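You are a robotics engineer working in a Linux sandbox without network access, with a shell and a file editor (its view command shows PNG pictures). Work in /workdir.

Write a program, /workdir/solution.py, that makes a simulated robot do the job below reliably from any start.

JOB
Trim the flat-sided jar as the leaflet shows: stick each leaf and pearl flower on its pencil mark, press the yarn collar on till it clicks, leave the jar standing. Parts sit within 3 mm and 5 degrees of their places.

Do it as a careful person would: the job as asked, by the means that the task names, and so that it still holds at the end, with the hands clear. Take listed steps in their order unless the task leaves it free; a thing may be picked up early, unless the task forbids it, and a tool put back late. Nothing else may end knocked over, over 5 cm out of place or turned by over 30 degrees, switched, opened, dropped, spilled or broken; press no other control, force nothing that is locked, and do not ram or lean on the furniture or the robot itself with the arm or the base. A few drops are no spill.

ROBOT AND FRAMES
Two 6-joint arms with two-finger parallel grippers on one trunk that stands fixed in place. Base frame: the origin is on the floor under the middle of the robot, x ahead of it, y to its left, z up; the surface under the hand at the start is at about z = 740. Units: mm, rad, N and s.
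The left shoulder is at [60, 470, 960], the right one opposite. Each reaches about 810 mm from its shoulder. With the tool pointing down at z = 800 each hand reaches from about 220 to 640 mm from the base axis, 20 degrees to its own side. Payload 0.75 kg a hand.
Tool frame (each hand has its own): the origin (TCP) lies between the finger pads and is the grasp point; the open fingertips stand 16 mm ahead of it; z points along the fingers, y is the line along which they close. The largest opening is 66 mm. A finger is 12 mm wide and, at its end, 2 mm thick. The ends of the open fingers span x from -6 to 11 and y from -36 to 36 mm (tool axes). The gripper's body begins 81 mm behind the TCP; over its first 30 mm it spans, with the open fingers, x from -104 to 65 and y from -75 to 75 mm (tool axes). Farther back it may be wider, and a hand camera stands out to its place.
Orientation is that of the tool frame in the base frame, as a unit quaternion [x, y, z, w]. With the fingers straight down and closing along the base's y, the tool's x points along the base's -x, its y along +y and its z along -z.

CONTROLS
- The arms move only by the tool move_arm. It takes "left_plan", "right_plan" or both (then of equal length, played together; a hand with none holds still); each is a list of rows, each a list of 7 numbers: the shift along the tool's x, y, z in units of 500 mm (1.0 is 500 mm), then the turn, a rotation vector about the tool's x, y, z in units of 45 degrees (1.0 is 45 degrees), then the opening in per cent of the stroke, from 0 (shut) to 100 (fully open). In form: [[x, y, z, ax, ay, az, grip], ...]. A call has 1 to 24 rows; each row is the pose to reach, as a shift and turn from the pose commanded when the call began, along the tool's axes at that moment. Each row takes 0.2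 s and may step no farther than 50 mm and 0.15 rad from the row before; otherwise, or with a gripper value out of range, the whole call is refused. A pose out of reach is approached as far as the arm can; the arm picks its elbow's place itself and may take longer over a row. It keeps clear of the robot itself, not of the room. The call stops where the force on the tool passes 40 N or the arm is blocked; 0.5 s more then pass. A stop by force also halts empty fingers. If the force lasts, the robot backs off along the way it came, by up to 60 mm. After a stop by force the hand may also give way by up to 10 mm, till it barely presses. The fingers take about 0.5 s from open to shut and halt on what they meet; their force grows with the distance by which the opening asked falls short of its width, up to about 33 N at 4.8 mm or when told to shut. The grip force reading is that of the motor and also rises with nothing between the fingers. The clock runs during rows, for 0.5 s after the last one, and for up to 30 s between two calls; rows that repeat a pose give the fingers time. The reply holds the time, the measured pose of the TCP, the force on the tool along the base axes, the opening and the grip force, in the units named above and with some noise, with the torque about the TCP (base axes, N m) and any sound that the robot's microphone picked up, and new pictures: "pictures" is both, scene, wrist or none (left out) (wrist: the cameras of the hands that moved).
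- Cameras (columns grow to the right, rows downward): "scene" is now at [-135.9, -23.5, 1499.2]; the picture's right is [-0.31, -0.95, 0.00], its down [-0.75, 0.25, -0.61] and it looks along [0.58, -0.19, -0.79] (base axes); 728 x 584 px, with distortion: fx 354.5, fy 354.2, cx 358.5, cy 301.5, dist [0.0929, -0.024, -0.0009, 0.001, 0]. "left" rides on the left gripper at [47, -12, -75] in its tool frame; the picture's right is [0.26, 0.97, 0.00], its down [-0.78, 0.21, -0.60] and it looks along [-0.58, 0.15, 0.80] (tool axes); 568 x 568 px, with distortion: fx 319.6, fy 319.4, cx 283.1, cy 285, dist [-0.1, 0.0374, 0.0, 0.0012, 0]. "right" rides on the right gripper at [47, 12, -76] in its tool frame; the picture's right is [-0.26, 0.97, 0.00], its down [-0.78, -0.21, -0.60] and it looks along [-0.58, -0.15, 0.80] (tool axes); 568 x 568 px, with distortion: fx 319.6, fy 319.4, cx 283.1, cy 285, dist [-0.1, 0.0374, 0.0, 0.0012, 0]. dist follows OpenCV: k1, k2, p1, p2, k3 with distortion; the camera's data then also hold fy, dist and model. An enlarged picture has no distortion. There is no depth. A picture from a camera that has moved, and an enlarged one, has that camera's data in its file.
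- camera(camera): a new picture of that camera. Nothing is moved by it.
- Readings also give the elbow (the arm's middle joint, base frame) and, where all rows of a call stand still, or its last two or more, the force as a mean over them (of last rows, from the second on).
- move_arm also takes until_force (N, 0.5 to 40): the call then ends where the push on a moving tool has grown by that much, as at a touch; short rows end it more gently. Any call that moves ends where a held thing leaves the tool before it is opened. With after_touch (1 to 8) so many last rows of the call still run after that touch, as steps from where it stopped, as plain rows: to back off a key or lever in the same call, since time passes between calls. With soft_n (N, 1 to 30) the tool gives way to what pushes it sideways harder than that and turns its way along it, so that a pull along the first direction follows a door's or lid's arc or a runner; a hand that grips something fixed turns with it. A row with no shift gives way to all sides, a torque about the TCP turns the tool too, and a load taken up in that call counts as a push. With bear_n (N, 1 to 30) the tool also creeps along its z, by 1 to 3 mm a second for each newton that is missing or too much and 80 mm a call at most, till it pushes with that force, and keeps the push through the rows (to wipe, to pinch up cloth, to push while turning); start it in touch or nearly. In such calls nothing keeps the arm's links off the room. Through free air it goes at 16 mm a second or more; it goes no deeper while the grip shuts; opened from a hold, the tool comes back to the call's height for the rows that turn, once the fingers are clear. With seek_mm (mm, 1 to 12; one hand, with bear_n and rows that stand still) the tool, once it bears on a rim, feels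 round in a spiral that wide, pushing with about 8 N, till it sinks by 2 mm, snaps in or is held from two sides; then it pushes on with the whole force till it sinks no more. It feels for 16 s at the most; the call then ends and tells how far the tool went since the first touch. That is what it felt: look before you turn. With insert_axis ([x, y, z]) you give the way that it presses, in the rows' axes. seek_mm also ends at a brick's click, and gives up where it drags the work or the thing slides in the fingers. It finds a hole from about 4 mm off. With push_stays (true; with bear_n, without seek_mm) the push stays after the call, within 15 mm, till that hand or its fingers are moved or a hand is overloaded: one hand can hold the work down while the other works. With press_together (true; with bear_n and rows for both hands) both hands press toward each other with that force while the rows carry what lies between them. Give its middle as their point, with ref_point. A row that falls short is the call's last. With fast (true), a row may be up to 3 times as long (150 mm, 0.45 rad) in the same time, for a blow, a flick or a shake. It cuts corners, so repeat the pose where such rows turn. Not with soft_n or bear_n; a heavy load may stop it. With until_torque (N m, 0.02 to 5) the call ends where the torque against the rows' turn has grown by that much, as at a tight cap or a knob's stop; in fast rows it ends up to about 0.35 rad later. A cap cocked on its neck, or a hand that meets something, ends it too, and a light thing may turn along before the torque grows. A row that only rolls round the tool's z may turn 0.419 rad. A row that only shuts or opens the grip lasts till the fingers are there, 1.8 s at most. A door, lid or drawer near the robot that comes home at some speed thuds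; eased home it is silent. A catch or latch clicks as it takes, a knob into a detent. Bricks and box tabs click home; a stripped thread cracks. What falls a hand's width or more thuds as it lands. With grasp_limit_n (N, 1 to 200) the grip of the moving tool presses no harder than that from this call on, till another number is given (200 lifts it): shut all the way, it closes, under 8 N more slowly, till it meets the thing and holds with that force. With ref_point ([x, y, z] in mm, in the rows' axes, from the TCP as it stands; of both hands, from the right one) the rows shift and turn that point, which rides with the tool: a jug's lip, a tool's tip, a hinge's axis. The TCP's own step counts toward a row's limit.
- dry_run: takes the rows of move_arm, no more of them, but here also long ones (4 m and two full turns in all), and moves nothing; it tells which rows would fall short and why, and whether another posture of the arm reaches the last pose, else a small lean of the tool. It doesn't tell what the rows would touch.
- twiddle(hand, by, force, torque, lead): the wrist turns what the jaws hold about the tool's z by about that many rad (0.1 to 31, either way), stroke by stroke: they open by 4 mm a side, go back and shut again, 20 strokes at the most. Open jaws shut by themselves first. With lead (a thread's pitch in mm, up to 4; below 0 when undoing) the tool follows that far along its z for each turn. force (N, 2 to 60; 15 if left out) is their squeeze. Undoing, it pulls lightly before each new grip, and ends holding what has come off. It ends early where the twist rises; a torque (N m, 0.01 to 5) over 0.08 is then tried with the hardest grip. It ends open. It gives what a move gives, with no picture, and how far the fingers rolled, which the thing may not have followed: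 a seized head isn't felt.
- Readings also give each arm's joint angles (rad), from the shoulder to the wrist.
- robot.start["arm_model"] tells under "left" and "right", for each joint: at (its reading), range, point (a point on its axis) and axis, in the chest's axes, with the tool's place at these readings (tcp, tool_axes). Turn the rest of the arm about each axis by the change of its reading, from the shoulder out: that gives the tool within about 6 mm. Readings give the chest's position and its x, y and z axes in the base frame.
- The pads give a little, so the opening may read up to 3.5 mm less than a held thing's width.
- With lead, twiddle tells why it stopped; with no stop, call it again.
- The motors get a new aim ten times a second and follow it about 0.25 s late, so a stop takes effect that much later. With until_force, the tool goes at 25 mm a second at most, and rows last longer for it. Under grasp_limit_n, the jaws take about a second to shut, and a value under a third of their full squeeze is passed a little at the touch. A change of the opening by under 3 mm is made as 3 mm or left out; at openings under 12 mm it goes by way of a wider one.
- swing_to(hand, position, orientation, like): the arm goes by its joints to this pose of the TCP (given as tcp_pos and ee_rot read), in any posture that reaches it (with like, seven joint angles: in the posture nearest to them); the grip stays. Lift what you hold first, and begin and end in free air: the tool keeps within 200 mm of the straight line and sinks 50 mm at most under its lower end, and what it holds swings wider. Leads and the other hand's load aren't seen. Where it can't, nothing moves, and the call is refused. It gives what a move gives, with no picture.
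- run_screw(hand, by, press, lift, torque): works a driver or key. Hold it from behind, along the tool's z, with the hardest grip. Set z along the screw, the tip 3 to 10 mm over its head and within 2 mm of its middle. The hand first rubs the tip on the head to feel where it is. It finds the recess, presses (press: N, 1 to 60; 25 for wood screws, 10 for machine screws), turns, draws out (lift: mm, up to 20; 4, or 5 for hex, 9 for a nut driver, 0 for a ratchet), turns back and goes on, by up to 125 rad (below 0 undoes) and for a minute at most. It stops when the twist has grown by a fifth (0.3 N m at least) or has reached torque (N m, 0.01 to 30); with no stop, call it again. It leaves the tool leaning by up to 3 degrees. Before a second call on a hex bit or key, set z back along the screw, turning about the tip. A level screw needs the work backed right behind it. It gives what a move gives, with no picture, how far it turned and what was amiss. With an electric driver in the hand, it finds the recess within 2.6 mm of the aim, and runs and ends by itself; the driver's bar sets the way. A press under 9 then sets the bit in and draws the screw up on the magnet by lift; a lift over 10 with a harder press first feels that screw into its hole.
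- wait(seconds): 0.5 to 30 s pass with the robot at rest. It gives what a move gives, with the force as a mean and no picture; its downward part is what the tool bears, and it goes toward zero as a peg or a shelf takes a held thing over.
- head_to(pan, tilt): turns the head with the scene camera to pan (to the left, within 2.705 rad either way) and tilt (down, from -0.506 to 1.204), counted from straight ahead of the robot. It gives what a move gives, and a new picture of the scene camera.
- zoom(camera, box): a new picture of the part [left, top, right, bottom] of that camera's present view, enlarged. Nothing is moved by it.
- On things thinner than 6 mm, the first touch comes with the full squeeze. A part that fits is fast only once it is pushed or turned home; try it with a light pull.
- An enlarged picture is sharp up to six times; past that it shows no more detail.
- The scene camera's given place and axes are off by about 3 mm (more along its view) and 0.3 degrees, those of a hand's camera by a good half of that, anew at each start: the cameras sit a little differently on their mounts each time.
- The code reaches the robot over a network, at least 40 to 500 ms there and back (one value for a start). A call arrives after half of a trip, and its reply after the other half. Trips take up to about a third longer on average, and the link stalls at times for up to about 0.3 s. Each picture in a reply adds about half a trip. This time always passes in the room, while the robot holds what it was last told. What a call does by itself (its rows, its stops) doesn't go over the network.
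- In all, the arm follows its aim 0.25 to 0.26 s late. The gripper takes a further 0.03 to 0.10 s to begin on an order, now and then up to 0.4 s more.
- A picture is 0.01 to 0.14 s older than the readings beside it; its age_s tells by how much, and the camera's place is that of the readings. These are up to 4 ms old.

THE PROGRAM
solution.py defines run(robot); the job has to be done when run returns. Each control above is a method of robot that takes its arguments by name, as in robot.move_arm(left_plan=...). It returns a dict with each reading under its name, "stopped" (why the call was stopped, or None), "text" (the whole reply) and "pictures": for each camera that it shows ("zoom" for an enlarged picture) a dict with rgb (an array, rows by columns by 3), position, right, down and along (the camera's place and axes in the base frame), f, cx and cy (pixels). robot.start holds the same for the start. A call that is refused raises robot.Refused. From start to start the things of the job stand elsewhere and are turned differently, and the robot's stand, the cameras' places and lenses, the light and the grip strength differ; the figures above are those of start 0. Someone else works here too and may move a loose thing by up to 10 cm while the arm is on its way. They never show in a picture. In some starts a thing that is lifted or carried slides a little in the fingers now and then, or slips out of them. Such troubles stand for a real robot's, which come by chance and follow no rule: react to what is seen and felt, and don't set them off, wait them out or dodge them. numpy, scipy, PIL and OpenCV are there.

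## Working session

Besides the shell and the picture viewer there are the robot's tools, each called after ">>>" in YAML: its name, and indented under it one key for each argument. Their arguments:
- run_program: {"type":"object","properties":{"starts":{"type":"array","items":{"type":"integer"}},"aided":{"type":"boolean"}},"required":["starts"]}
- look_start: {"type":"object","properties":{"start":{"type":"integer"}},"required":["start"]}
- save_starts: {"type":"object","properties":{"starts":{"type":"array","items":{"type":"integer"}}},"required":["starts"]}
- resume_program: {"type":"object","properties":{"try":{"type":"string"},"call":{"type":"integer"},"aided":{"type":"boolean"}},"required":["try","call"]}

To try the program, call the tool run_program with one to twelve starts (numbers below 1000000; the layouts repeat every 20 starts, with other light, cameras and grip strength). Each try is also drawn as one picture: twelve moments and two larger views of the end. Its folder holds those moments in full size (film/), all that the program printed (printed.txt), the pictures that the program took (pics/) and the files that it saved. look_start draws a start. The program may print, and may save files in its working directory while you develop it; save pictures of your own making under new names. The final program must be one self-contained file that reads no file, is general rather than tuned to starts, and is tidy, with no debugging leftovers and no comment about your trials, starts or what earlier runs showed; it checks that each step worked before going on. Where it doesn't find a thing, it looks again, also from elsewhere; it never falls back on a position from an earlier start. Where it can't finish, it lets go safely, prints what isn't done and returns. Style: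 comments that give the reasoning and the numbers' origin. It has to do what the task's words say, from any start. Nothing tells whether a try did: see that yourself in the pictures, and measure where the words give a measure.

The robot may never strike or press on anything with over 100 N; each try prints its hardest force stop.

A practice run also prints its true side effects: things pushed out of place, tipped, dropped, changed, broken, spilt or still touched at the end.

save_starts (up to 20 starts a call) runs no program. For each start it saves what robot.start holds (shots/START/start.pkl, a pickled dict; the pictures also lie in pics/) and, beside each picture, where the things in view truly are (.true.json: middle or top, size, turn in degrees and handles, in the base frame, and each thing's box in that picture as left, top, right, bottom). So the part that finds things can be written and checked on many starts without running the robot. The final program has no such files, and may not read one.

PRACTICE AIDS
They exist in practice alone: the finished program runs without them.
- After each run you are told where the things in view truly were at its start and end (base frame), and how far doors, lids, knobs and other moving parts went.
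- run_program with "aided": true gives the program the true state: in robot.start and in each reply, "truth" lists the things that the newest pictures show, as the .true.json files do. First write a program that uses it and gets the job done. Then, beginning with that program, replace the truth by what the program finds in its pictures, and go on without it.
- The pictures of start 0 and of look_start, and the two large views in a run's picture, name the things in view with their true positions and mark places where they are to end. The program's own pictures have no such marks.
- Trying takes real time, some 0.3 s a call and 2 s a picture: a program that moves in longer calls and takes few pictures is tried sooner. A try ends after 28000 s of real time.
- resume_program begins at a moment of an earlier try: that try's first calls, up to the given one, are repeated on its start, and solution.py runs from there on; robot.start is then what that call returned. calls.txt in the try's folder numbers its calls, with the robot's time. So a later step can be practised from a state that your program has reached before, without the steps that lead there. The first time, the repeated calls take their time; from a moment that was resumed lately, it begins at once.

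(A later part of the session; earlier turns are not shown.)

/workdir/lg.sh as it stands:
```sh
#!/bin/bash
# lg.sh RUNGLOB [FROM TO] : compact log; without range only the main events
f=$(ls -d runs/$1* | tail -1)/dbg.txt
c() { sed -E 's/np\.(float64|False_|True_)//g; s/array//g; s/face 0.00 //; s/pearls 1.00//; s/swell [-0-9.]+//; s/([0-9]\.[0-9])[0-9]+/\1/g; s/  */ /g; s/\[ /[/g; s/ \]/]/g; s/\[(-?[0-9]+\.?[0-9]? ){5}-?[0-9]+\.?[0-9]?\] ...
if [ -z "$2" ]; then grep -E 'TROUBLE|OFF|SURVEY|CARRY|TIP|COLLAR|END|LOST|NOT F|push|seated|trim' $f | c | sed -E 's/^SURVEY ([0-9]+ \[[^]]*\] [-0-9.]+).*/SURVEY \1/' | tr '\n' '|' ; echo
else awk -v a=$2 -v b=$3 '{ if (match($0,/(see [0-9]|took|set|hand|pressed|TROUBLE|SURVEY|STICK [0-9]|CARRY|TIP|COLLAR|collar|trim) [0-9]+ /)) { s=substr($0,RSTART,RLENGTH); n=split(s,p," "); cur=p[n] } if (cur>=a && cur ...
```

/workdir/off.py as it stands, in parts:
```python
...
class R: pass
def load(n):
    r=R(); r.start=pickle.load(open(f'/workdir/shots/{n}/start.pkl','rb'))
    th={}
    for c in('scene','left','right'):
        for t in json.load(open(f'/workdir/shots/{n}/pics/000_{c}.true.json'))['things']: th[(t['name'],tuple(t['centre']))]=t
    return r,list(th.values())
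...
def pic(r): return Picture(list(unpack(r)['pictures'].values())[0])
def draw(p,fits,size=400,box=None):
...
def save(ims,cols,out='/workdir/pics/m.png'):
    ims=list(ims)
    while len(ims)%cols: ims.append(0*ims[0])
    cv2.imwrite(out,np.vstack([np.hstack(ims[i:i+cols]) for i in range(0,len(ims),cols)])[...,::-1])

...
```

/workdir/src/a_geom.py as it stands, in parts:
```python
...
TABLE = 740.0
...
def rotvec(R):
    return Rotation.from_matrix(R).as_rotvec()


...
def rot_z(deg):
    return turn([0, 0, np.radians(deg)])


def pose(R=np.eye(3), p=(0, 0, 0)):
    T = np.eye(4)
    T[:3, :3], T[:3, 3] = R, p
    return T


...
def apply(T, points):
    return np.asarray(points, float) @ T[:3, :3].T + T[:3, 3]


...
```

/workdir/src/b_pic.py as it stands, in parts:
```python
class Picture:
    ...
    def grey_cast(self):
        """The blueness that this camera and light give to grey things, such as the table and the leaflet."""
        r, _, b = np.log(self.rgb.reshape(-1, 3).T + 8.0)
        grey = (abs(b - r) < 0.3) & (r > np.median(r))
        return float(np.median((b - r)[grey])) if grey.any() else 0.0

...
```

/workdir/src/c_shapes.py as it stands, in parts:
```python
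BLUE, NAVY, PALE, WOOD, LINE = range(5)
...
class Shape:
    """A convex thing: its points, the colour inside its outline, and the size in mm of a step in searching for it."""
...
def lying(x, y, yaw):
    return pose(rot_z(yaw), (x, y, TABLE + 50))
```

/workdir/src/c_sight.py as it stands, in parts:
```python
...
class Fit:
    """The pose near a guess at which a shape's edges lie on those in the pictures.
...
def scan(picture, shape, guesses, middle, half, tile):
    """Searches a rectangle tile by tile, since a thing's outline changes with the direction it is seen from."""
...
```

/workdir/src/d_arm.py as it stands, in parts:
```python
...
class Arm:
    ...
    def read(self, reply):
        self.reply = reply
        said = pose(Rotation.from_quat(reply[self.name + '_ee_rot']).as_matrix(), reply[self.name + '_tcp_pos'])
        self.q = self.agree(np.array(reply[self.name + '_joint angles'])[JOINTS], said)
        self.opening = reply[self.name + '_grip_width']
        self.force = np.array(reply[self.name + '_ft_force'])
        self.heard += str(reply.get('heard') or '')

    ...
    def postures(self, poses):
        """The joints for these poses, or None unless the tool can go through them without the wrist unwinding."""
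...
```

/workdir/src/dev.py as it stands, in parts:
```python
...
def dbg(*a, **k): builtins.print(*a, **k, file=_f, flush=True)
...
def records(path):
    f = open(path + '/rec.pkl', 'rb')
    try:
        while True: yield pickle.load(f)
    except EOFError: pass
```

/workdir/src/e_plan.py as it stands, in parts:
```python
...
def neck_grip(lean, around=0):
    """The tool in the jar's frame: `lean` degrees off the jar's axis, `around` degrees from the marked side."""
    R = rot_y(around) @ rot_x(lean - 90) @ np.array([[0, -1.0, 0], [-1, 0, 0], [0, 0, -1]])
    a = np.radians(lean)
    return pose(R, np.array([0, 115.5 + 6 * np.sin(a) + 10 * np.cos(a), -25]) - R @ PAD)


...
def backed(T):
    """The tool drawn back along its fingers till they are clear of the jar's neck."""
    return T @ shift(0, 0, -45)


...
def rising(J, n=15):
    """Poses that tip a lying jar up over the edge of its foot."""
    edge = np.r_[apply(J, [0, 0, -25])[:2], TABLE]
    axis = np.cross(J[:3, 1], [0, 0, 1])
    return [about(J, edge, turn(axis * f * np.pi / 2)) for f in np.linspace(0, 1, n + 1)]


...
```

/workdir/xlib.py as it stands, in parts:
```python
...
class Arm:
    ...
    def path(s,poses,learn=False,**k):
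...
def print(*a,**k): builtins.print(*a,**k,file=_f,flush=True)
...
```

View /workdir/runs/024_start31/film.png

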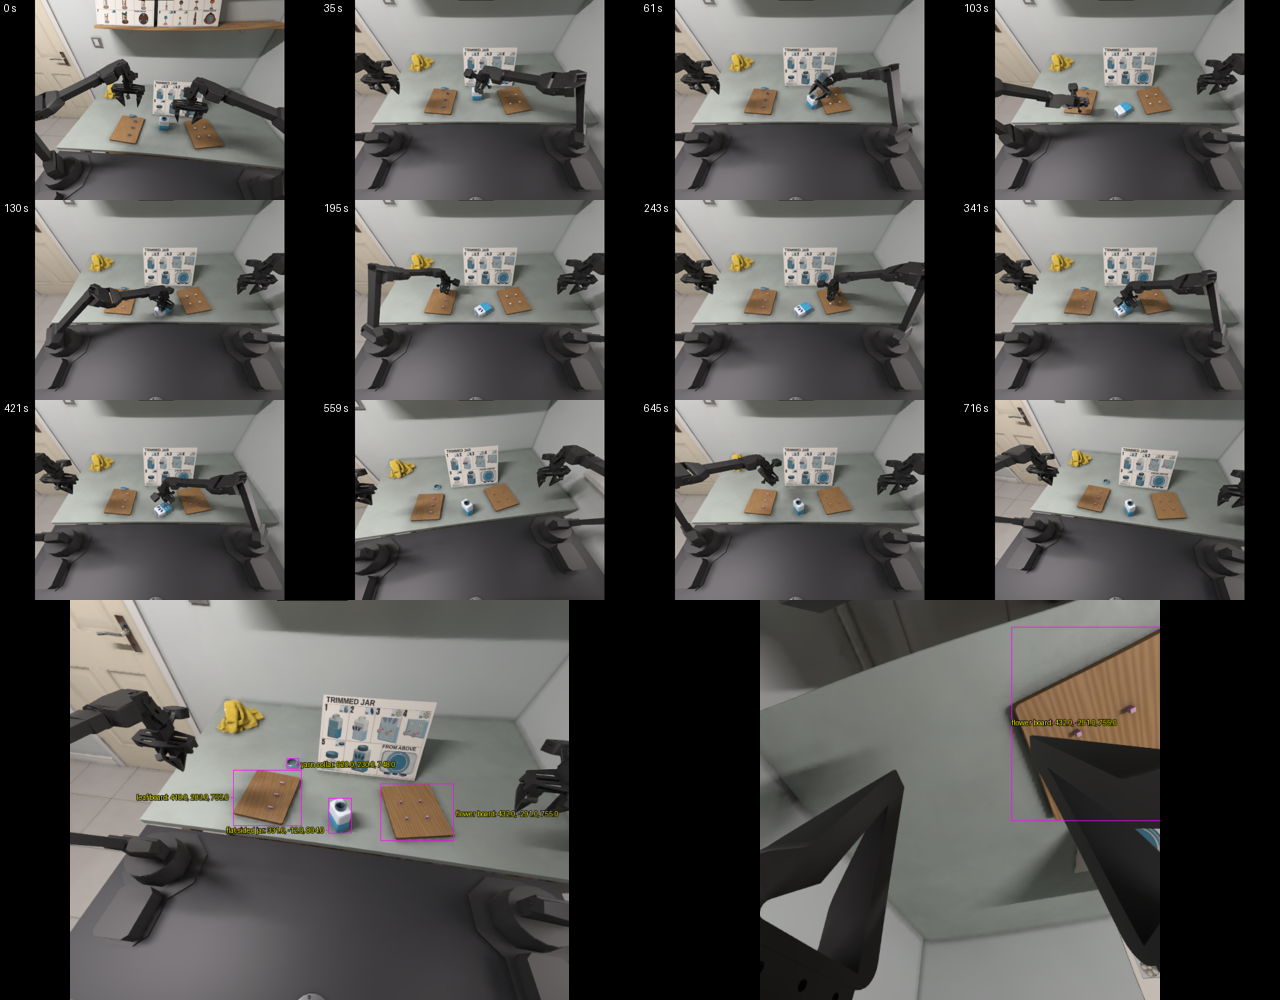

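```bash
cd /workdir && python3 - <<'E'
from off import *
for r in ['024_start41','024_start45','024_start52','024_start56','024_start31','024_start34']:
    s=next(records('runs/'+r))[2]; print(r,s['chest position'],s['chest axes'])
for n in (1,5,12,16,11,14):
    r,th=load(n); print(n,[(t['centre'],t['size'],t['yaw'],t['tilt']) for t in th if 'leaflet' in t['name']], sorted({t['name'] for t in th}-{'flat-sided jar','glitter leaf','large pearl flower','yarn collar','leaf board','flower board','jar leaflet'}))
E
W=175 ./lg.sh 024_start31 150 185
```

```text
024_start41 [0.0, -0.1, 960.2] [[1.0, 0.0, 0.0], [0.0, 1.0, 0.0], [0.0, 0.0, 1.0]]
024_start45 [0.1, 0.2, 960.0] [[1.0, 0.0, 0.0], [0.0, 1.0, 0.0], [0.0, 0.0, 1.0]]
024_start52 [-0.0, -0.2, 959.9] [[1.0, 0.0004, 0.0], [-0.0004, 1.0, 0.0], [0.0, 0.0, 1.0]]
024_start56 [0.0, -0.0, 960.0] [[1.0, 0.0004, 0.0], [-0.0004, 1.0, 0.0], [0.0, 0.0, 1.0]]
024_start31 [-0.1, -0.1, 959.9] [[1.0, 0.0, 0.0], [0.0, 1.0, 0.0], [0.0, 0.0, 1.0]]
024_start34 [0.1, -0.1, 959.9] [[1.0, 0.0, 0.0], [0.0, 1.0, 0.0], [0.0, 0.0, 1.0]]
1 [([702.0, -119.0, 873.0], [420.0, 193.0, 265.0], -86.0, 0)] []
5 [] []
12 [] []
16 [] []
11 [([691.0, -101.0, 873.0], [420.0, 193.0, 265.0], -91.0, 0)] []
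14 [([734.0, -135.0, 873.0], [420.0, 193.0, 265.0], -81.0, 0)] []
 set 150 [0.3 1. 1.3]
 see 2 153 miss [1.2 0.9 -0.2 0. -0. 0.3] sd [3.3 3.2 0.7] chi 0 share 1.0 pearls 0.1
 see 0 153 miss [-0.2 0.1 0.3 0.0 -0.0 0.0] sd [3.2 3.2 0.7] chi 0 share 1.0 face 0.9 
 OFF 3 [-0.2 -1.4 0.3] 0.2
 approach [0.9 -0.0 -0.0] [0.1 -0.0 -0.2] [0.7 0.7 2.3]
 pressed 157 17.9 [2.0 -0.4 -0.4] 
 see 2 159 miss [0.0 0.1 -0.3 0. -0. -0.1] sd [0.7 0.8 0.7] chi 0 share 1.0 pearls 0.1
 see 0 159 miss [-0.0 -0.0 0.6 0. -0. -0.0] sd [3.2 3.1 0.7] chi 1 share 0.9 face 1.0 
 OFF 3 [-0.3 -1.5 0.1] 0.2
STICK 4 159 282.0
 see 2 161 miss [2.0 8.9 0.2 -0.0 0.0 0.3] sd [6.1 6.1 6.0] chi 1 share 0.7 pearls 0.1
 see 2 163 miss [-1.0 -3.1 -1.2 -0. -0. 0.7] sd [1.5 3.7 3.6] chi 2 share 0.9 pearls 0.1
 level 771.8
 approach [0.0 0.2 1.0] [0.0 -0.1 0.1] [-0.5 0.6 2.]
 took 166 14.1 [3.7 0. 17.5] [1.5 1.6 4.5]
 see 0 168 miss [0.3 0.4 0.2 0.0 -0.0 0.0] sd [0.8 0.7 0.7] chi 1 share 1.0 face 0.9 
 approach [-0.6 -0.2 -0.5] [-0.1 -0.0 0.1] [-0.1 0.7 1.9]
 set 169 [-0.1 0.7 1.9]
 see 2 172 miss [1.4 -0.4 -0.2 -0. -0. 0.9] sd [3.2 3.1 0.7] chi 0 share 1.0 pearls 0.1
 see 0 172 miss [-0.3 -0.1 0.0 0.0 -0.0 -0.0] sd [3.2 3.1 0.7] chi 0 share 1.0 face 0.9 
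 OFF 4 [-1.1 -1.1 0.2] 0.9
 approach [0.1 0.0 -0.4] [-0.0 -0.2 0.0] [0.8 0.5 1.3]
 pressed 176 20.5 [1.2 -0.1 -0.1] 
 see 2 178 miss [0.1 0.0 -0.2 -0. -0. -0.2] sd [0.8 0.8 0.7] chi 0 share 1.0 pearls 0.1
 see 0 178 miss [0.0 -0.0 0.2 0.0 -0. 0.0] sd [3.1 3.1 0.7] chi 0 share 1.0 face 0.9 
 OFF 4 [-1.1 -1.2 0.1] 0.7
STICK 5 178 313.7
 see 2 180 miss [0.6 1.8 5.3 0.0 0.0 1.3] sd [6.1 6.0 6.0] chi 1 share 0.8 pearls 0.1
 see 2 182 miss [-0.2 -0.7 -1.0 -0. -0. -0.7] sd [1.8 3.4 3.6] chi 1 share 0.9 pearls 0.1
 level 770.5
 approach [1.7 0.9 1.5] [-0.0 -0.1 -0.2] [0.6 1.3 1.4]
 approach [0.6 0.2 1.2] [0.1 -0.1 0.0] [0.1 -0.1 2.1]
```

```bash
cd /workdir && cat > res.py <<'E'
import re,numpy as np,glob,sys
v=lambda s:np.array([float(x) for x in re.findall(r'-?\d+\.?\d*(?:e-?\d+)?',s.replace('float64',''))])
for d in sorted(sum([glob.glob(f'runs/{a}*') for a in sys.argv[1:]],[])):
    L=open(d+'/dbg.txt').read().split('\n'); state=None; rows={}; yaw=None; mounts=[]
    for l in L:
        if l.startswith('mount'): mounts.append(v(l)[:3].round(1))
        if l.startswith('SURVEY') and yaw is None: yaw=v(l)[4]
        if l.startswith('CARRY') and not rows: yaw+=v(l)[-1]
        if l.startswith('STICK'): n=0
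        if 'approach' in l: ap=v(l)[:6]
        if l.startswith('  set'): st=ap; state='set'; n+=1
        if l.startswith(' OFF') and state=='set':
            o=v(l); state=None; k=int(o[0]); y=(yaw+90)%180-90; a=np.radians(y+[112,90,68,90,90,90,90][k]); R=np.array([[np.cos(a),np.sin(a)],[-np.sin(a),np.cos(a)]])
            rows.setdefault('LR'[k>2]+"'"*(n>1),[]).append(o[1:3]-R@st[:2])
    print(d[5:],round(y),' '.join(f"{k}{len(r)} {np.mean(r,0).round(1)}~{np.std(r,0).round(1)}" for k,r in sorted(rows.items())),*mounts)
E
python3 res.py 023 024
```

```text
023_start21 26 L4 [0.4 1. ]~[0.7 0.3] L'2 [0.4 1.3]~[0.7 0. ] R4 [1.1 0.8]~[0.8 0.2] R'1 [-0.6 -0.3]~[0. 0.] [-0.3  0.6  1.6] [ 0.4 -0.3  0.3]
023_start22 40 L3 [0.6 0.8]~[0.4 0.5] L'1 [0.7 0.5]~[0. 0.] R4 [1.7 0.7]~[0.9 1. ] R'3 [ 0.3 -0.1]~[0.1 1. ] [-1.1 -0.9 -1.7] [ 0.9  0.5 -1.2]
023_start23 40 L3 [0.5 0.1]~[0.4 0.3] R4 [1.2 1.1]~[0.5 0.2] R'3 [-0.1  1. ]~[0.1 0.2] [ 0.3 -1.  -2. ] [ 0.1  0.8 -3. ]
023_start24 40 L3 [1.  0.2]~[0.4 0.3] L'1 [0.3 0.4]~[0. 0.] R4 [1.8 0.5]~[1.  0.4] R'3 [-0.4  0.9]~[0.7 0.3] [ 0.3  0.2 -0.7] [ 1.  -0.7  0.3]
024_start31 35 L3 [ 0.2 -0.9]~[1.  0.4] R4 [-2.1 -1.1]~[0.6 0.8] R'3 [-0.3 -0.6]~[0.4 1. ] [ 0.3 -0.6 -2.3] [-2.7 -2.4 -1.1]
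024_start34 35 L3 [-0.2 -1.3]~[0.2 0.4] L'1 [ 0.1 -1.2]~[0. 0.] R4 [-1.5 -0.8]~[0.7 0.3] R'1 [ 0.5 -0.1]~[0. 0.] [-0.2 -0.4 -3.4] [-0.3 -0.2  3. ]
024_start41 26 L3 [0.2 0.5]~[0.3 0.3] R4 [0.1 0.7]~[1.1 0.6] [ 0.2 -0.3 -1.5] [2.4 0.7 1.2]
024_start45 50 L3 [0.4 0.3]~[0.4 0.3] R4 [-1.4  0.6]~[0.5 0.9] R'2 [-0.4  1.2]~[0.3 0.4] [1.1 0.6 0.3] [ 0.7 -0.5 -0.4]
024_start52 50 L3 [0.4 0.1]~[0.5 0.2] R4 [-1.4  2. ]~[0.5 0.5] R'1 [0.2 0.4]~[0. 0.] [ 0.8 -1.   1.1] [ 1.9 -1.6  0.4]
024_start56 31 L3 [-0.9 -0.1]~[0.4 0.4] R4 [-0.6  0.8]~[0.5 1. ] [ 1.6 -0.5  1.2] [ 1.  -0.8 -1.7]
```

```bash
cd /workdir && cat > res2.py <<'E'
from off import *
import re
v=lambda s:np.array([float(x) for x in re.findall(r'-?\d+\.?\d*(?:e-?\d+)?',s.replace('float64',''))])
rows=[]
for d in sorted(sum([glob.glob(f'runs/{a}*') for a in sys.argv[1:]],[])):
    if not os.path.exists(d+'/poses.pkl'): pickle.dump({i:{k:r[k] for k in r if 'ee_rot' in k or 'tcp_pos' in k} for i,(n,k,r) in enumerate(records(d)) if r and 'left_ee_rot' in r},open(d+'/poses.pkl','wb'))
    P=pickle.load(open(d+'/poses.pkl','rb'))
    L=open(d+'/dbg.txt').read().split('\n'); state=None; yaw=None; first=True
    for l in L:
        if l.startswith('SURVEY') and yaw is None: yaw=v(l)[4]
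        if l.startswith('CARRY') and first: yaw+=v(l)[-1]
        if l.startswith('STICK'): n=0; first=False
        if 'approach' in l: ap=v(l)[:6]
        if l.startswith('  took'): tk=int(v(l)[0]); op=v(l)[1]
        if l.startswith('  set'): st=ap; state='set'; n+=1; sn=int(v(l)[0])
        if l.startswith(' OFF') and state=='set':
            o=v(l); state=None; k=int(o[0]); y=(yaw+90)%180-90; a=np.radians(y+[112,90,68,90,90,90,90][k]); R=np.array([[np.cos(a),np.sin(a)],[-np.sin(a),np.cos(a)]])
            arm=['left','right'][k>2]; A,B=(Rotation.from_quat(P[i][arm+'_ee_rot']).as_matrix()[:2,:2] for i in(tk,sn))
            r=B.T@(R.T@o[1:3]-st[:2])
            if '023' in d: r+=B.T@[.9,0]-[A[0,0]*.9,0]
            rows.append((d[-2:],k,n,*r,np.degrees(np.arctan2(A[1,0],A[0,0])),np.degrees(np.arctan2(B[1,0],B[0,0])),op))
for lo,hi in((0,2),(3,6)):
    S=[r for r in rows if lo<=r[1]<=hi and r[2]==1]; X=np.array([r[3:] for r in S]); a=np.radians(X[:,2])
    F=np.c_[np.cos(a),np.sin(a),np.ones(len(a))]; c=np.linalg.lstsq(F,X[:,0],rcond=None)[0]
    print('k',lo,hi,'mean',X[:,:2].mean(0),'sd',X[:,:2].std(0),'fit',c,(X[:,0]-F@c).std())
    if lo: print(' '.join('%s:%.0f/%.0f %.1f|'%(r[0],r[5],r[6],r[3]) for r in S))
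E
python3 res2.py 023 024
```

```text
k 0 2 mean [0.09 0.18] sd [0.64 0.63] fit [-0.9  -0.32  0.43] 0.6083012783190196
k 3 6 mean [0.65 0.09] sd [1.2  1.07] fit [2.25 1.26 3.05] 1.1787145653792357
21:-115/-59 0.1| 21:-153/-59 0.3| 21:-170/-58 0.9| 21:-137/-59 -1.5| 22:-134/-48 -1.6| 22:-135/132 1.9| 22:-153/130 2.0| 22:-123/-50 0.7| 23:179/-49 0.2| 23:-148/-50 1.0| 23:-165/-50 -0.4| 23:-131/-50 -0.1| 24:-125/-51 -0.0| 24:-164/-51 -0.3| 24:-180/-52 -1.9| 24:-147/-53 0.4| 31:-109/-51 1.9| 31:-147/-51 1.4| 31:-163/-51 2.6| 31:-130/-51 2.7| 34:160/-59 2.2| 34:-166/-57 2.2| 34:177/-58 0.8| 34:-149/-58 0.6| 41:-116/-59 1.0| 41:-154/-59 -1.7| 41:-170/-58 -0.3| 41:-137/-59 0.5| 45:-168/136 -1.0| 45:-169/-43 1.0| 45:174/-44 2.4| 45:-153/-45 1.6| 52:-149/-40 1.9| 52:-152/139 -0.7| 52:-132/-40 1.5| 52:-170/-42 1.4| 56:-133/-56 -0.2| 56:-172/-56 0.9| 56:172/-56 0.3| 56:-154/-56 1.2|
```

```bash
cd /workdir && cat > t.py <<'E'
from off import *
r,_=load(16); arms=[Arm(r,'left'),Arm(r,'right')]
def opts(arm,J,O):
    for i,(lean,aside) in enumerate(O):
        grip=neck_grip(lean,aside); path=[T@grip for T in rising(J,3)]
        if arm.postures([backed(path[0]),*path,backed(path[-1])]) is not None: return i
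O=[(l,a) for l in(70,80,60,50,40) for a in(0,-12,12,-22,22,-33,33)]
for yaw in(15,30,50):
    print('yaw',yaw,' y=60..-200')
    for x in range(500,299,-20):
        row=''
        for y in range(60,-201,-20):
            J=lying(x,y,yaw); i=opts(arms[1],J,O); c='R'
            if i is None: i=opts(arms[0],J,O); c='L'
            row+='     .  ' if i is None else ' %s%d/%-3d'%(c,*O[i])
        print(x,row)
E
python3 t.py
```

```text
yaw 15  y=60..-200
500      .       .       .       .       .       .       .       .       .   R80/-22 R80/-12 R70/-22 R70/-12 R70/-12
480      .       .       .       .       .       .       .       .   R80/-22 R80/-22 R70/-22 R70/-12 R70/-12 R70/-12
460      .       .       .       .       .       .       .       .       .   R80/-12 R70/-22 R70/-12 R70/-12 R70/0  
440      .       .       .       .       .       .       .       .   R80/-12 R70/-22 R70/-12 R70/-12 R70/0   R70/0  
420      .       .       .       .       .       .       .       .   R80/-12 R80/-12 R70/-12 R70/-12 R70/0   R70/0  
400      .       .       .       .       .       .       .   R80/-12 R80/-12 R70/-12 R70/-12 R70/0   R70/0   R70/0  
380      .       .       .       .       .       .       .   R80/-12 R80/-12 R70/-12 R70/-12 R70/0   R70/0   R70/0  
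360      .       .       .       .       .       .       .   R80/-12 R70/-12 R70/-12 R70/0   R70/0   R70/0   R70/0  
340      .       .       .       .       .       .       .       .   R70/-12 R70/-12 R70/0   R70/0   R70/0   R70/0  
320      .       .       .       .       .       .       .   R80/0   R70/-12 R70/0   R70/0   R70/0   R70/0   R70/0  
300      .       .       .       .       .       .       .       .       .   R80/12  R70/12  R70/12  R70/12  R70/12 
yaw 30  y=60..-200
500      .       .       .       .       .   R80/-33 R70/-33 R70/-33 R70/-22 R70/-12 R70/-12 R70/0   R70/0   R70/0  
480      .       .       .       .       .       .   R70/-33 R70/-22 R70/-22 R70/-12 R70/-12 R70/0   R70/0   R70/0  
460      .       .       .       .       .   R80/-22 R80/-22 R70/-22 R70/-12 R70/-12 R70/0   R70/0   R70/0   R70/0  
440      .       .       .       .       .   R80/-22 R70/-22 R70/-22 R70/-12 R70/-12 R70/0   R70/0   R70/0   R70/0  
420      .       .       .       .   R80/-22 R80/-22 R70/-22 R70/-12 R70/-12 R70/0   R70/0   R70/0   R70/0   R70/0  
400      .       .       .       .   R80/-22 R80/-12 R70/-22 R70/-12 R70/-12 R70/0   R70/0   R70/0   R70/0   R70/0  
380      .       .       .       .   R80/-22 R70/-22 R70/-12 R70/-12 R70/0   R70/0   R70/0   R70/0   R70/0   R70/0  
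360      .       .       .       .       .   R80/-12 R70/-12 R70/-12 R70/0   R70/0   R70/0   R70/0   R70/0   R70/0  
340      .       .       .       .   R80/-12 R80/-12 R80/0   R80/0   R70/0   R70/0   R70/0   R70/0   R70/0   R70/0  
320      .       .       .       .       .       .       .       .   R80/12  R80/12  R80/12  R70/22  R70/22  R70/22 
300      .       .       .       .       .       .       .       .   R80/12  R80/12  R80/12  R80/12  R80/12  R80/12 
yaw 50  y=60..-200
500      .       .       .   R70/-33 R70/-33 R70/-33 R70/-33 R70/-22 R70/-22 R70/-22 R70/-22 R70/-22 R70/-22 R70/-22
480      .       .   R70/-33 R70/-33 R70/-33 R70/-22 R70/-22 R70/-22 R70/-22 R70/-22 R70/-22 R70/-12 R70/-12 R70/-12
460  R80/-33 R70/-33 R70/-33 R70/-22 R70/-22 R70/-22 R70/-22 R70/-22 R70/-12 R70/-12 R70/-12 R70/-12 R70/-12 R70/-12
440  R80/-33 R70/-33 R70/-22 R70/-22 R70/-22 R70/-12 R70/-12 R70/-12 R70/-12 R70/-12 R70/-12 R70/-12 R70/0   R70/0  
420      .   R80/-22 R80/-22 R80/-22 R70/-12 R70/-12 R70/-12 R70/-12 R70/-12 R70/0   R70/0   R70/0   R70/0   R70/0  
400      .   R80/-22 R80/-22 R80/-12 R80/-12 R80/-12 R80/-12 R80/-12 R80/-12 R80/0   R80/0   R80/0   R80/0   R80/0  
380      .   R80/-22 R80/-12 R80/-12 R80/-12 R80/-12 R80/0   R80/0   R80/0   R80/0   R80/0   R80/0   R80/0   R80/0  
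360      .       .   R80/-12 R80/-12 R80/0   R80/0   R80/0   R80/0   R80/0   R80/0   R80/0   R80/0   R80/0   R80/0  
340      .       .       .       .       .       .       .   R80/12  R80/12  R80/12  R80/12  R80/12  R80/12  R80/12 
320      .       .       .       .       .       .   R80/12  R80/12  R80/12  R80/12  R80/12  R80/12  R80/12  R80/12 
300      .       .       .       .       .   R80/12  R80/12  R80/12  R80/12  R80/12  R80/12  R80/12  R80/12  R80/12 
```

```bash
cd /workdir && cat > t.py <<'E'
from off import *
ims=[]
LEAFLET=Shape(np.array([(x,y,z) for y in(-210,210) for x,z in((0,0),(135,265),(137,265))],float),PALE,6.0,1.5)
for run in ['024_start41','024_start45','024_start52','024_start56','024_start31','024_start34','023_start22','023_start23','023_start24']:
    for n,k,r in records('runs/'+run):
        if n=='head_to': break
    p=pic(r); p.cast=p.grey_cast(); t=time.time()
    G=[pose(rot_z(a),(0,0,TABLE)) for a in range(-24,25,6)]
    C=scan(p,LEAFLET,G,(720,0),(120,360),240)[:3]
    F=[Fit([p],LEAFLET,T,[20,20,2,.003,.1,.2]) for s,T in C]; f=max(F,key=lambda f:f.share)
    print(run,[round(s,2) for s,T in C],[round(f.share,2) for f in F],apply(f.T,[96,0,0]).round(),np.degrees(rotvec(f.T[:3,:3])).round(1),round(f.swell,1),round(time.time()-t,1))
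    ims.append(draw(p,[f],300,1.6))
save(ims,5)
E
python3 t.py
```

```text
024_start41 [np.float64(0.31), np.float64(0.26)] [np.float64(0.73), np.float64(0.46)] [ 719. -125.  741.] [-0.  -0.6  7.6] 0.2 0.1
024_start45 [np.float64(0.31), np.float64(0.24)] [np.float64(0.44), np.float64(0.29)] [ 761. -143.  739.] [ -0.4   2.1 -17.5] 0.1 0.1
024_start52 [np.float64(0.33)] [np.float64(0.44)] [614. 140. 737.] [ -1.1  10.6 -10.1] 0.0 0.1
024_start56 [np.float64(0.36), np.float64(0.21)] [np.float64(0.94), np.float64(0.4)] [748.  28. 742.] [-0.   0.   5.7] 0.9 0.1
024_start31 [np.float64(0.33), np.float64(0.25)] [np.float64(0.92), np.float64(0.31)] [696. -94. 740.] [-0.   2.1 -0.1] 0.5 0.1
024_start34 [np.float64(0.38), np.float64(0.21)] [np.float64(0.98), np.float64(0.4)] [ 727. -131.  739.] [0.3 2.5 9.3] 0.2 0.1
023_start22 [np.float64(0.31), np.float64(0.23), np.float64(0.21)] [np.float64(0.85), np.float64(0.38), np.float64(0.35)] [781.  39. 739.] [ -0.3   3.  -14.2] 0.0 0.1
023_start23 [np.float64(0.33), np.float64(0.24)] [np.float64(0.92), np.float64(0.31)] [ 761. -114.  738.] [ 0.   3.7 -5.8] -0.1 0.1
023_start24 [np.float64(0.34), np.float64(0.23)] [np.float64(0.96), np.float64(0.42)] [777. -75. 740.] [ 0.   1.6 -3.1] 0.1 0.1
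```

View /workdir/pics/m.png

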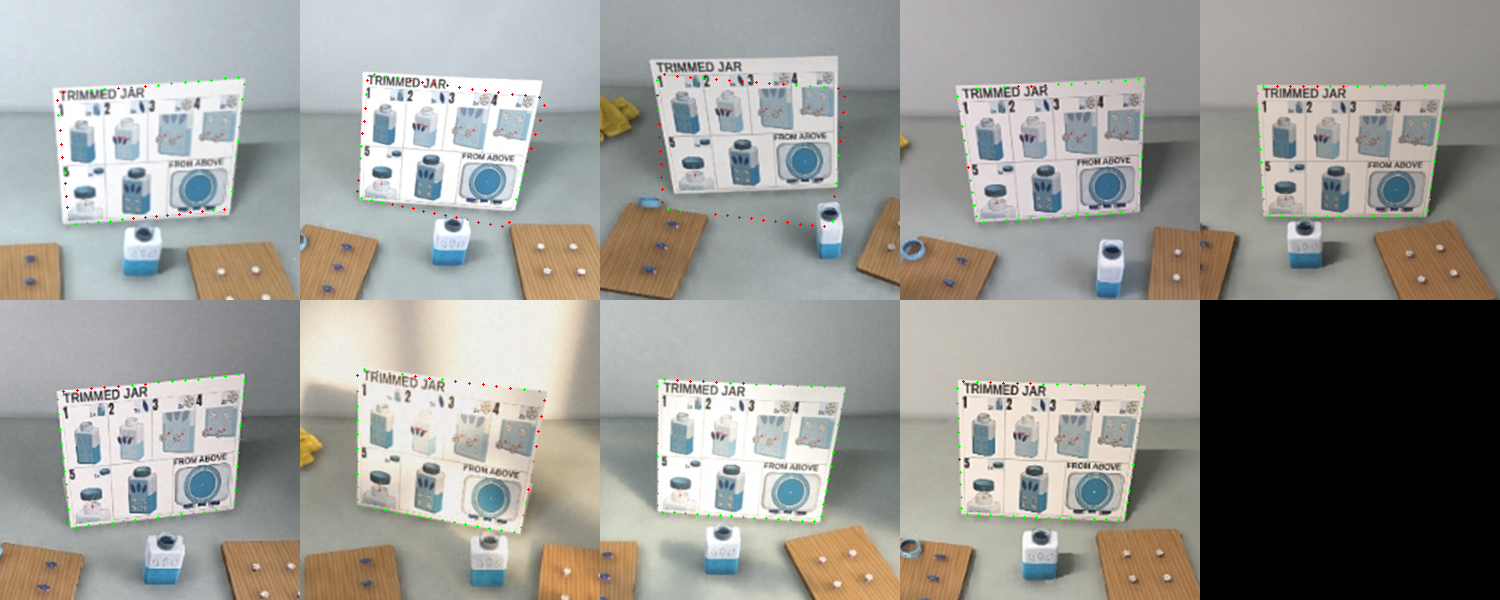

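```bash
cd /workdir && ls && wc -l src/*.py && cat src/a_geom.py src/b_pic.py src/c_shapes.py
```

```text
D.pkl
an1.py
an2.py
an3.py
an4.py
cam0.py
e1.py
e2.py
e3.py
e4.py
e5.py
e6.py
kin0.py
lg.sh
m1.txt
m2.txt
mc.py
mk.sh
mm.py
mock.py
mont.py
off.py
old
pics
pl1.py
res.py
res2.py
rp.py
runs
shots
solution.py
src
start0
starts.txt
t.py
t2.py
t3.py
t_bed.py
t_leaf.py
t_smoke.py
xlib.py
xvis.py
    76 src/a_geom.py
   147 src/b_pic.py
   132 src/c_shapes.py
   195 src/c_sight.py
   371 src/d_arm.py
    49 src/dev.py
   184 src/e_plan.py
    95 src/f_scene.py
   526 src/g_job.py
    48 src/x1.py
   101 src/x2.py
   117 src/x3.py
   119 src/x4.py
    26 src/x5.py
     2 src/x6.py
    30 src/x7.py
    14 src/x8.py
  2232 total
import cv2
import numpy as np
from scipy.ndimage import gaussian_filter1d
from scipy.optimize import least_squares
from scipy.spatial import ConvexHull
from scipy.spatial.transform import Rotation

TABLE = 740.0
DOWN = np.diag([-1.0, 1.0, -1.0])


def skew(v):
    return np.array([[0, -v[2], v[1]], [v[2], 0, -v[0]], [-v[1], v[0], 0]])


def turn(w):
    return cv2.Rodrigues(np.asarray(w, float))[0]


def rotvec(R):
    return Rotation.from_matrix(R).as_rotvec()


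def rot_x(deg):
    return turn([np.radians(deg), 0, 0])


def rot_y(deg):
    return turn([0, np.radians(deg), 0])


def rot_z(deg):
    return turn([0, 0, np.radians(deg)])


def pose(R=np.eye(3), p=(0, 0, 0)):
    T = np.eye(4)
    T[:3, :3], T[:3, 3] = R, p
    return T


def shift(x, y, z):
    return pose(p=(x, y, z))


def inv(T):
    return pose(T[:3, :3].T, -T[:3, :3].T @ T[:3, 3])


def apply(T, points):
    return np.asarray(points, float) @ T[:3, :3].T + T[:3, 3]


def gap(A, B):
    """Shift and rotation vector that lead from pose A to pose B, in base axes."""
    return np.r_[B[:3, 3] - A[:3, 3], rotvec(B[:3, :3] @ A[:3, :3].T)]


def between(A, B, f):
    d = gap(A, B) * f
    return pose(turn(d[3:]) @ A[:3, :3], A[:3, 3] + d[:3])


def heading(T):
    """Direction of a frame's x axis seen from above, in degrees."""
    return np.degrees(np.arctan2(T[1, 0], T[0, 0]))


def wrap(deg, period=360):
    return (deg + period / 2) % period - period / 2


def norm(v):
    return float(np.linalg.norm(v))


class Picture:
    """A picture with its lens and the camera's pose in the base frame."""

    def __init__(self, data, cast=0.0):
        self.rgb = np.asarray(data['rgb'])
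        self.f = np.array([data['f'], data.get('fy', data['f'])])
        self.c = np.array([data['cx'], data['cy']])
        self.dist = np.array(data.get('dist', np.zeros(5)), float)
        axes = np.array([data['right'], data['down'], data['along']]).T
        self.T = pose(Rotation.from_matrix(axes).as_matrix(), data['position'])
        self.size = np.array(self.rgb.shape[1::-1])
        self.clear = np.ones(self.rgb.shape[:2], np.float32)
        self.cast, self.blurred = cast, {}

    def pixels(self, points):
        """Pixels of points given in the camera's frame (OpenCV lens model)."""
        x, y = np.moveaxis(points[..., :2] / np.maximum(points[..., 2:], 1), -1, 0)
        k1, k2, p1, p2, k3 = self.dist
        r = np.minimum(x * x + y * y, 3)
        g = 1 + r * (k1 + r * (k2 + r * k3))
        bent = [x * g + 2 * p1 * x * y + p2 * (r + 2 * x * x), y * g + p1 * (r + 2 * y * y) + 2 * p2 * x * y]
        return np.stack(bent, -1) * self.f + self.c

    def project(self, points):
        return self.pixels(apply(inv(self.T), points))

    def inside(self, uv, margin=2):
        return ((uv > margin) & (uv < self.size - 1 - margin)).all(-1)

    def shows(self, uv):
        return self.inside(uv, 0) & (sample(self.clear, uv) > 0.5)

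    def hide(self, points):
        cv2.fillConvexPoly(self.clear, cv2.convexHull(self.project(points).astype(np.int32)), 0)

    def grain(self, point):
        """The size of a pixel at this point, in mm."""
        return norm(point - self.T[:3, 3]) / self.f[0]

    def tints(self, point, blur):
        """Blueness, greenness and lightness as logarithms, so that the light's strength drops out of differences."""
        key = round(2 * np.log2(max(blur / self.grain(point), 0.5)))
        if key not in self.blurred:
            r, g, b = cv2.split(np.log(self.rgb.astype(np.float32) + 8))
            self.blurred[key] = cv2.GaussianBlur(cv2.merge([b - r - self.cast, 2 * g - r - b, (r + g + b) / 3]), (0, 0), 2 ** (key / 2))
        return self.blurred[key]

    def grey_cast(self):
        """The blueness that this camera and light give to grey things, such as the table and the leaflet."""
        r, _, b = np.log(self.rgb.reshape(-1, 3).T + 8.0)
        grey = (abs(b - r) < 0.3) & (r > np.median(r))
        return float(np.median((b - r)[grey])) if grey.any() else 0.0

    def box(self, points, margin):
        """The box to enlarge so that it holds the points; no smaller than the sixth up to which it is sharp."""
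        points = np.reshape(points, (-1, 3))
        uv = self.project(points)
        half = np.ptp(uv, axis=0) / 2 + margin * self.f / norm(points.mean(0) - self.T[:3, 3])
        half = (self.size - 2) * np.clip((half / self.size).max(), 1 / 12, 1 / 2)
        middle = np.clip((uv.min(0) + uv.max(0)) / 2, half, self.size - 1 - half)
        return [int(b) for b in (*(middle - half), *(middle + half))]


def sample(image, uv):
    uv = uv.astype(np.float32)
    return cv2.remap(image, uv[..., 0], uv[..., 1], cv2.INTER_LINEAR, borderMode=cv2.BORDER_REPLICATE)


def on_plane(C, rays):
    """Where rays (camera frame) meet the plane z = 0 of the frame C, in that frame."""
    back = inv(C)
    d = rays @ back[:3, :3].T
    return back[:3, 3] - d * (back[2, 3] / d[..., 2:])


FINGER_EDGES = [((0, -0.05, 16), (1, 0, 0), (0, 7.5), (0, -1, 0)),
                ((-1.06, -0.1, 16), (-0.357, 0.101, -1), (2, 22), (-1, -1, 0)),
                ((8.74, 2.11, 16), (0.205, 0.442, -1), (1.5, 10), (1, 0, 0))]


def finger_outline(picture, mount, opening):
    """Pixels on the fingertips' outline and its outward normals there."""
    rows = []
    for side in (-1, 1):
        for start, way, span, out in FINGER_EDGES:
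            for t in np.linspace(*span, 8):
                p = np.add(start, np.multiply(way, t)) + [0, opening / 2, 0]
                rows.append(np.array([p, p + np.multiply(way, 0.1), p + np.multiply(out, 0.1)]) * [1, side, 1])
    uv, along, outward = np.moveaxis(picture.pixels(apply(inv(mount), np.array(rows))), 1, 0)
    normal = (along - uv)[:, ::-1] * [1, -1]
    normal /= np.linalg.norm(normal, axis=1)[:, None]
    return uv, normal * np.sign(((outward - uv) * normal).sum(1))[:, None]


def between_fingers(picture, mount, opening):
    """A mask of the part of a hand's picture that its fingers leave free, with 0.4 mm to spare."""
    clear = np.ones(picture.rgb.shape[:2], np.uint8)
    (far, far_way), (near, near_way) = [np.array(edge[:2]) for edge in FINGER_EDGES[1:]]
    corners = np.array([far + [-0.7, -0.3, 0.4], near + [0.3, -2.5, 0.4], near + 22 * near_way + [0.4, -0.4, 0],
                        near + 70 * near_way, (0, 100, -50), (-25, 100, -50), far + 70 * far_way - [0.5, 0, 0]])
    for side in (-1, 1):
        points = apply(inv(mount), (corners + [0, opening / 2, 0]) * [1, side, 1])
        uv = points[:, :2] / np.maximum(points[:, 2:], 5) * picture.f + picture.c
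        cv2.fillConvexPoly(clear, cv2.convexHull(uv.astype(np.int32)), 0)
    return clear.astype(np.float32)


def fit_mount(views, mount):
    """The camera's true pose on the gripper, from (picture, opening) views of the dark fingertips."""
    images = [cv2.GaussianBlur(np.log(p.rgb.astype(np.float32).sum(2) + 20), (0, 0), 0.8) for p, _ in views]
    spread = np.r_[2, 2, 6, 0.004, 0.004, 0.004]

    def moved(x):
        return mount @ pose(turn(x[3:]), x[:3])

    def darkness(x):
        total = 0
        for (picture, opening), image in zip(views, images):
            uv, normal = finger_outline(picture, moved(x), opening)
            sides = sample(image, uv[:, None] + np.array([-4, 4])[:, None] * normal[:, None])
            total += np.clip(sides[:, 1] - sides[:, 0], 0, 0.4).mean()
        return total

    grid = [np.r_[a, b, c, 0, 0, 0] for a in np.arange(-4.5, 5, 1.5) for b in np.arange(-4.5, 5, 1.5)
            for c in np.arange(-12, 13, 3)]
    x = max(grid, key=darkness)
    for reach in (12, 6, 3):
        found = []
        for (picture, opening), image in zip(views, images):
            uv, normal = finger_outline(picture, moved(x), opening)
            t = np.arange(-reach - 1, reach + 1.01, 0.1)
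            level = sample(np.exp(image), uv[:, None] + t[:, None] * normal[:, None])
            rise = level[:, 20:] - level[:, :-20]
            seen = (rise.max(1) > 0.15 * level[:, 0]) & picture.inside(uv, reach + 2)
            found.append((uv + t[rise.argmax(1) + 10, None] * normal, seen))

        def misses(x):
            out = []
            for (picture, opening), (edge, seen) in zip(views, found):
                uv, normal = finger_outline(picture, moved(x), opening)
                out.append(((edge - uv) * normal).sum(1)[seen])
            return np.concatenate(out)

        x = least_squares(lambda x: np.r_[misses(x) / 0.5, x / spread], x, x_scale=spread, loss='soft_l1').x
    return moved(x), (abs(misses(x)) < 1).sum() / (48 * len(views))


BLUE, NAVY, PALE, WOOD, LINE = range(5)
MARKS = [pose(rot_z(angle), (u, v, 0)) for u, v, angle in [(-19.5, 80, 112), (0, 83, 90), (19.5, 80, 68), (-16.5, 44, 90),
                                                           (16.5, 44, 90), (-16.5, 19, 90), (16.5, 19, 90)]]
NECK = np.array([0, 122.0, -25])


def ring(radius, z, n=24):
    t = np.arange(n) * 2 * np.pi / n
    return np.c_[radius * np.cos(t), radius * np.sin(t), np.full(n, z)]


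def rounded(half_x, half_y, radius, z):
    t = np.radians((np.arange(4)[:, None] * 90 + np.linspace(0, 90, 5)).ravel())
    corner = np.repeat([(1, 1), (-1, 1), (-1, -1), (1, -1)], 5, axis=0) * [half_x - radius, half_y - radius]
    return np.c_[corner + radius * np.c_[np.cos(t), np.sin(t)], np.full(20, z)]


def lens(half_length, half_width, z):
    """A leaf shape of two arcs, long along x."""
    r = (half_length ** 2 + half_width ** 2) / (2 * half_width)
    t = np.linspace(-1, 1, 13)[:-1] * np.arcsin(half_length / r)
    arc = np.c_[-r * np.sin(t), r * np.cos(t) - r + half_width, np.full(12, z)]
    return np.vstack([arc, arc * [-1, -1, 1]])


def along(loop, n, kind, spread, on_face=False):
    """n edge points on a closed line that has the thing on its left: rows of point, direction, kind and error in mm."""
    sides = np.roll(loop, -1, 0) - loop
    lengths = np.linalg.norm(sides, axis=1) + 1e-9
    ends = np.cumsum(lengths)
    s = (np.arange(n) + 0.5) / n * ends[-1]
    i = np.searchsorted(ends, s)
    ways = sides[i] / lengths[i, None]
    return np.c_[loop[i] + ways * (s - ends[i] + lengths[i])[:, None], ways, np.tile([kind, spread, on_face], (n, 1))]


def flatten(points, eye):
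    """The points as an eye sees them, in a picture whose axes turn the same way as x and y do from above."""
    z = eye - points.mean(0)
    x = np.cross([0.3, 0.5, 0.1], z)
    axes = np.array([x, np.cross(z, x), z])
    seen = (points - eye) @ (axes / np.linalg.norm(axes, axis=1)[:, None]).T
    return (-1000 * seen[:, :2] / seen[:, 2:]).astype(np.float32)


def silhouette(cloud, eye):
    return cloud[cv2.convexHull(flatten(cloud, eye), returnPoints=False)[:, 0]]


class Shape:
    """A convex thing: its points, the colour inside its outline, and the size in mm of a step in searching for it."""

    def __init__(self, cloud, kind, cell, spread, period=180):
        self.cloud, self.kind, self.cell, self.spread, self.period = cloud, kind, cell, spread, period
        self.middle = (cloud.min(0) + cloud.max(0)) / 2
        self.radius = np.linalg.norm(cloud - self.middle, axis=1).max()

    def edges(self, eye):
        return along(silhouette(self.cloud, eye), 48, self.kind, self.spread)


class Leaf(Shape):
    def __init__(self):
        super().__init__(np.vstack([lens(13.9, 5.4, 4), lens(13.9, 5.4, 0.3)]), NAVY, 0.6, 0.25)

    def edges(self, eye):
        """The glossy wall mirrors what is around it, unless it is seen from the side."""
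        return along(silhouette(self.cloud[:24 if eye[2] > 0.85 * norm(eye) else 48], eye), 48, NAVY, self.spread)


class Collar(Shape):
    def __init__(self):
        super().__init__(np.vstack([ring(25.2, -7), ring(25.2, 7), ring(24, 8), ring(24, -8)]), BLUE, 1.0, 0.3, 30)

    def edges(self, eye):
        """The outline, and that of the hole as far as one can see through it."""
        rims = [ring(21.3, z * np.sign(eye[2])) for z in (6.5, -6.5)]
        found = [super().edges(eye)]
        for rim, other in (rims, rims[::-1]):
            rows = along(rim[::-1] if eye[2] > 0 else rim, 28, BLUE, 0.4)
            flat = flatten(np.vstack([other, rows[:, :3]]), eye)
            found.append(rows[[cv2.pointPolygonTest(flat[:24], tuple(p), False) > 0 for p in flat[24:].tolist()]])
        return np.vstack(found)


class Jar(Shape):
    UPRIGHT = pose(rot_x(-90), (0, 0, -25))

    def __init__(self):
        levels = [(0, 3), (3, 0), (59, 0), (106, 0), (112, 5)]
        super().__init__(apply(self.UPRIGHT, np.vstack([rounded(38 - i, 25 - i, 9.5 - i, v) for v, i in levels])),
                         BLUE, 1.6, 0.6)
        self.stuck = {}

    def edges(self, eye):
        """The outline, the near side of the border between blue and white, and the marks that are still bare."""
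        outline = along(silhouette(self.cloud, eye), 72, BLUE, self.spread)
        outline[outline[:, 1] > 59, 6] = PALE
        found, borders = [outline], [rounded(38, 25, 9.5, 59.1)[::-1]]
        if eye[1] < 0:
            found, borders = [outline[outline[:, 1] > 2]], borders + [rounded(35, 22, 6.5, 0)]
        for loop in borders:
            border = along(apply(self.UPRIGHT, loop), 60, BLUE, 0.5)
            sight = eye - border[:, :3]
            outward = np.cross([0, 1, 0], border[:, 3:6]) * (1 if border[0, 1] > 1 else -1)
            found.append(border[(outward * sight).sum(1) > 0.2 * np.linalg.norm(sight, axis=1)])
        if eye[2] > 0.3 * norm(eye - self.middle):
            for k, (mark, part) in enumerate(zip(MARKS, PARTS)):
                if k in self.stuck:
                    found.append(along(silhouette(apply(self.stuck[k], part.cloud), eye), 24, part.kind, 0.4, True))
                else:
                    line = lens(12.6, 4.73, 0) if part is LEAF else ring(5.7, 0)
                    found.append(along(apply(mark, line), 24, LINE, 0.12, True))
        return np.vstack(found)


LEAF = Leaf()
FLOWER = Shape(np.vstack([ring(7.6, 0), ring(7.6, 1), ring(6.6, 4), ring(4.5, 5.6)]), PALE, 0.6, 0.3, 72)
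BOARD = Shape(np.vstack([rounded(100, 120, 8, z) for z in (0, 18)]), WOOD, 5.0, 1.0)
COLLAR = Collar()
PARTS = [LEAF] * 3 + [FLOWER] * 4


def standing(x, y, yaw):
    R = rot_z(yaw) @ rot_x(90)
    return pose(R, np.array([x, y, TABLE]) + 25 * R[:, 2])


def lying(x, y, yaw):
    return pose(rot_z(yaw), (x, y, TABLE + 50))
```

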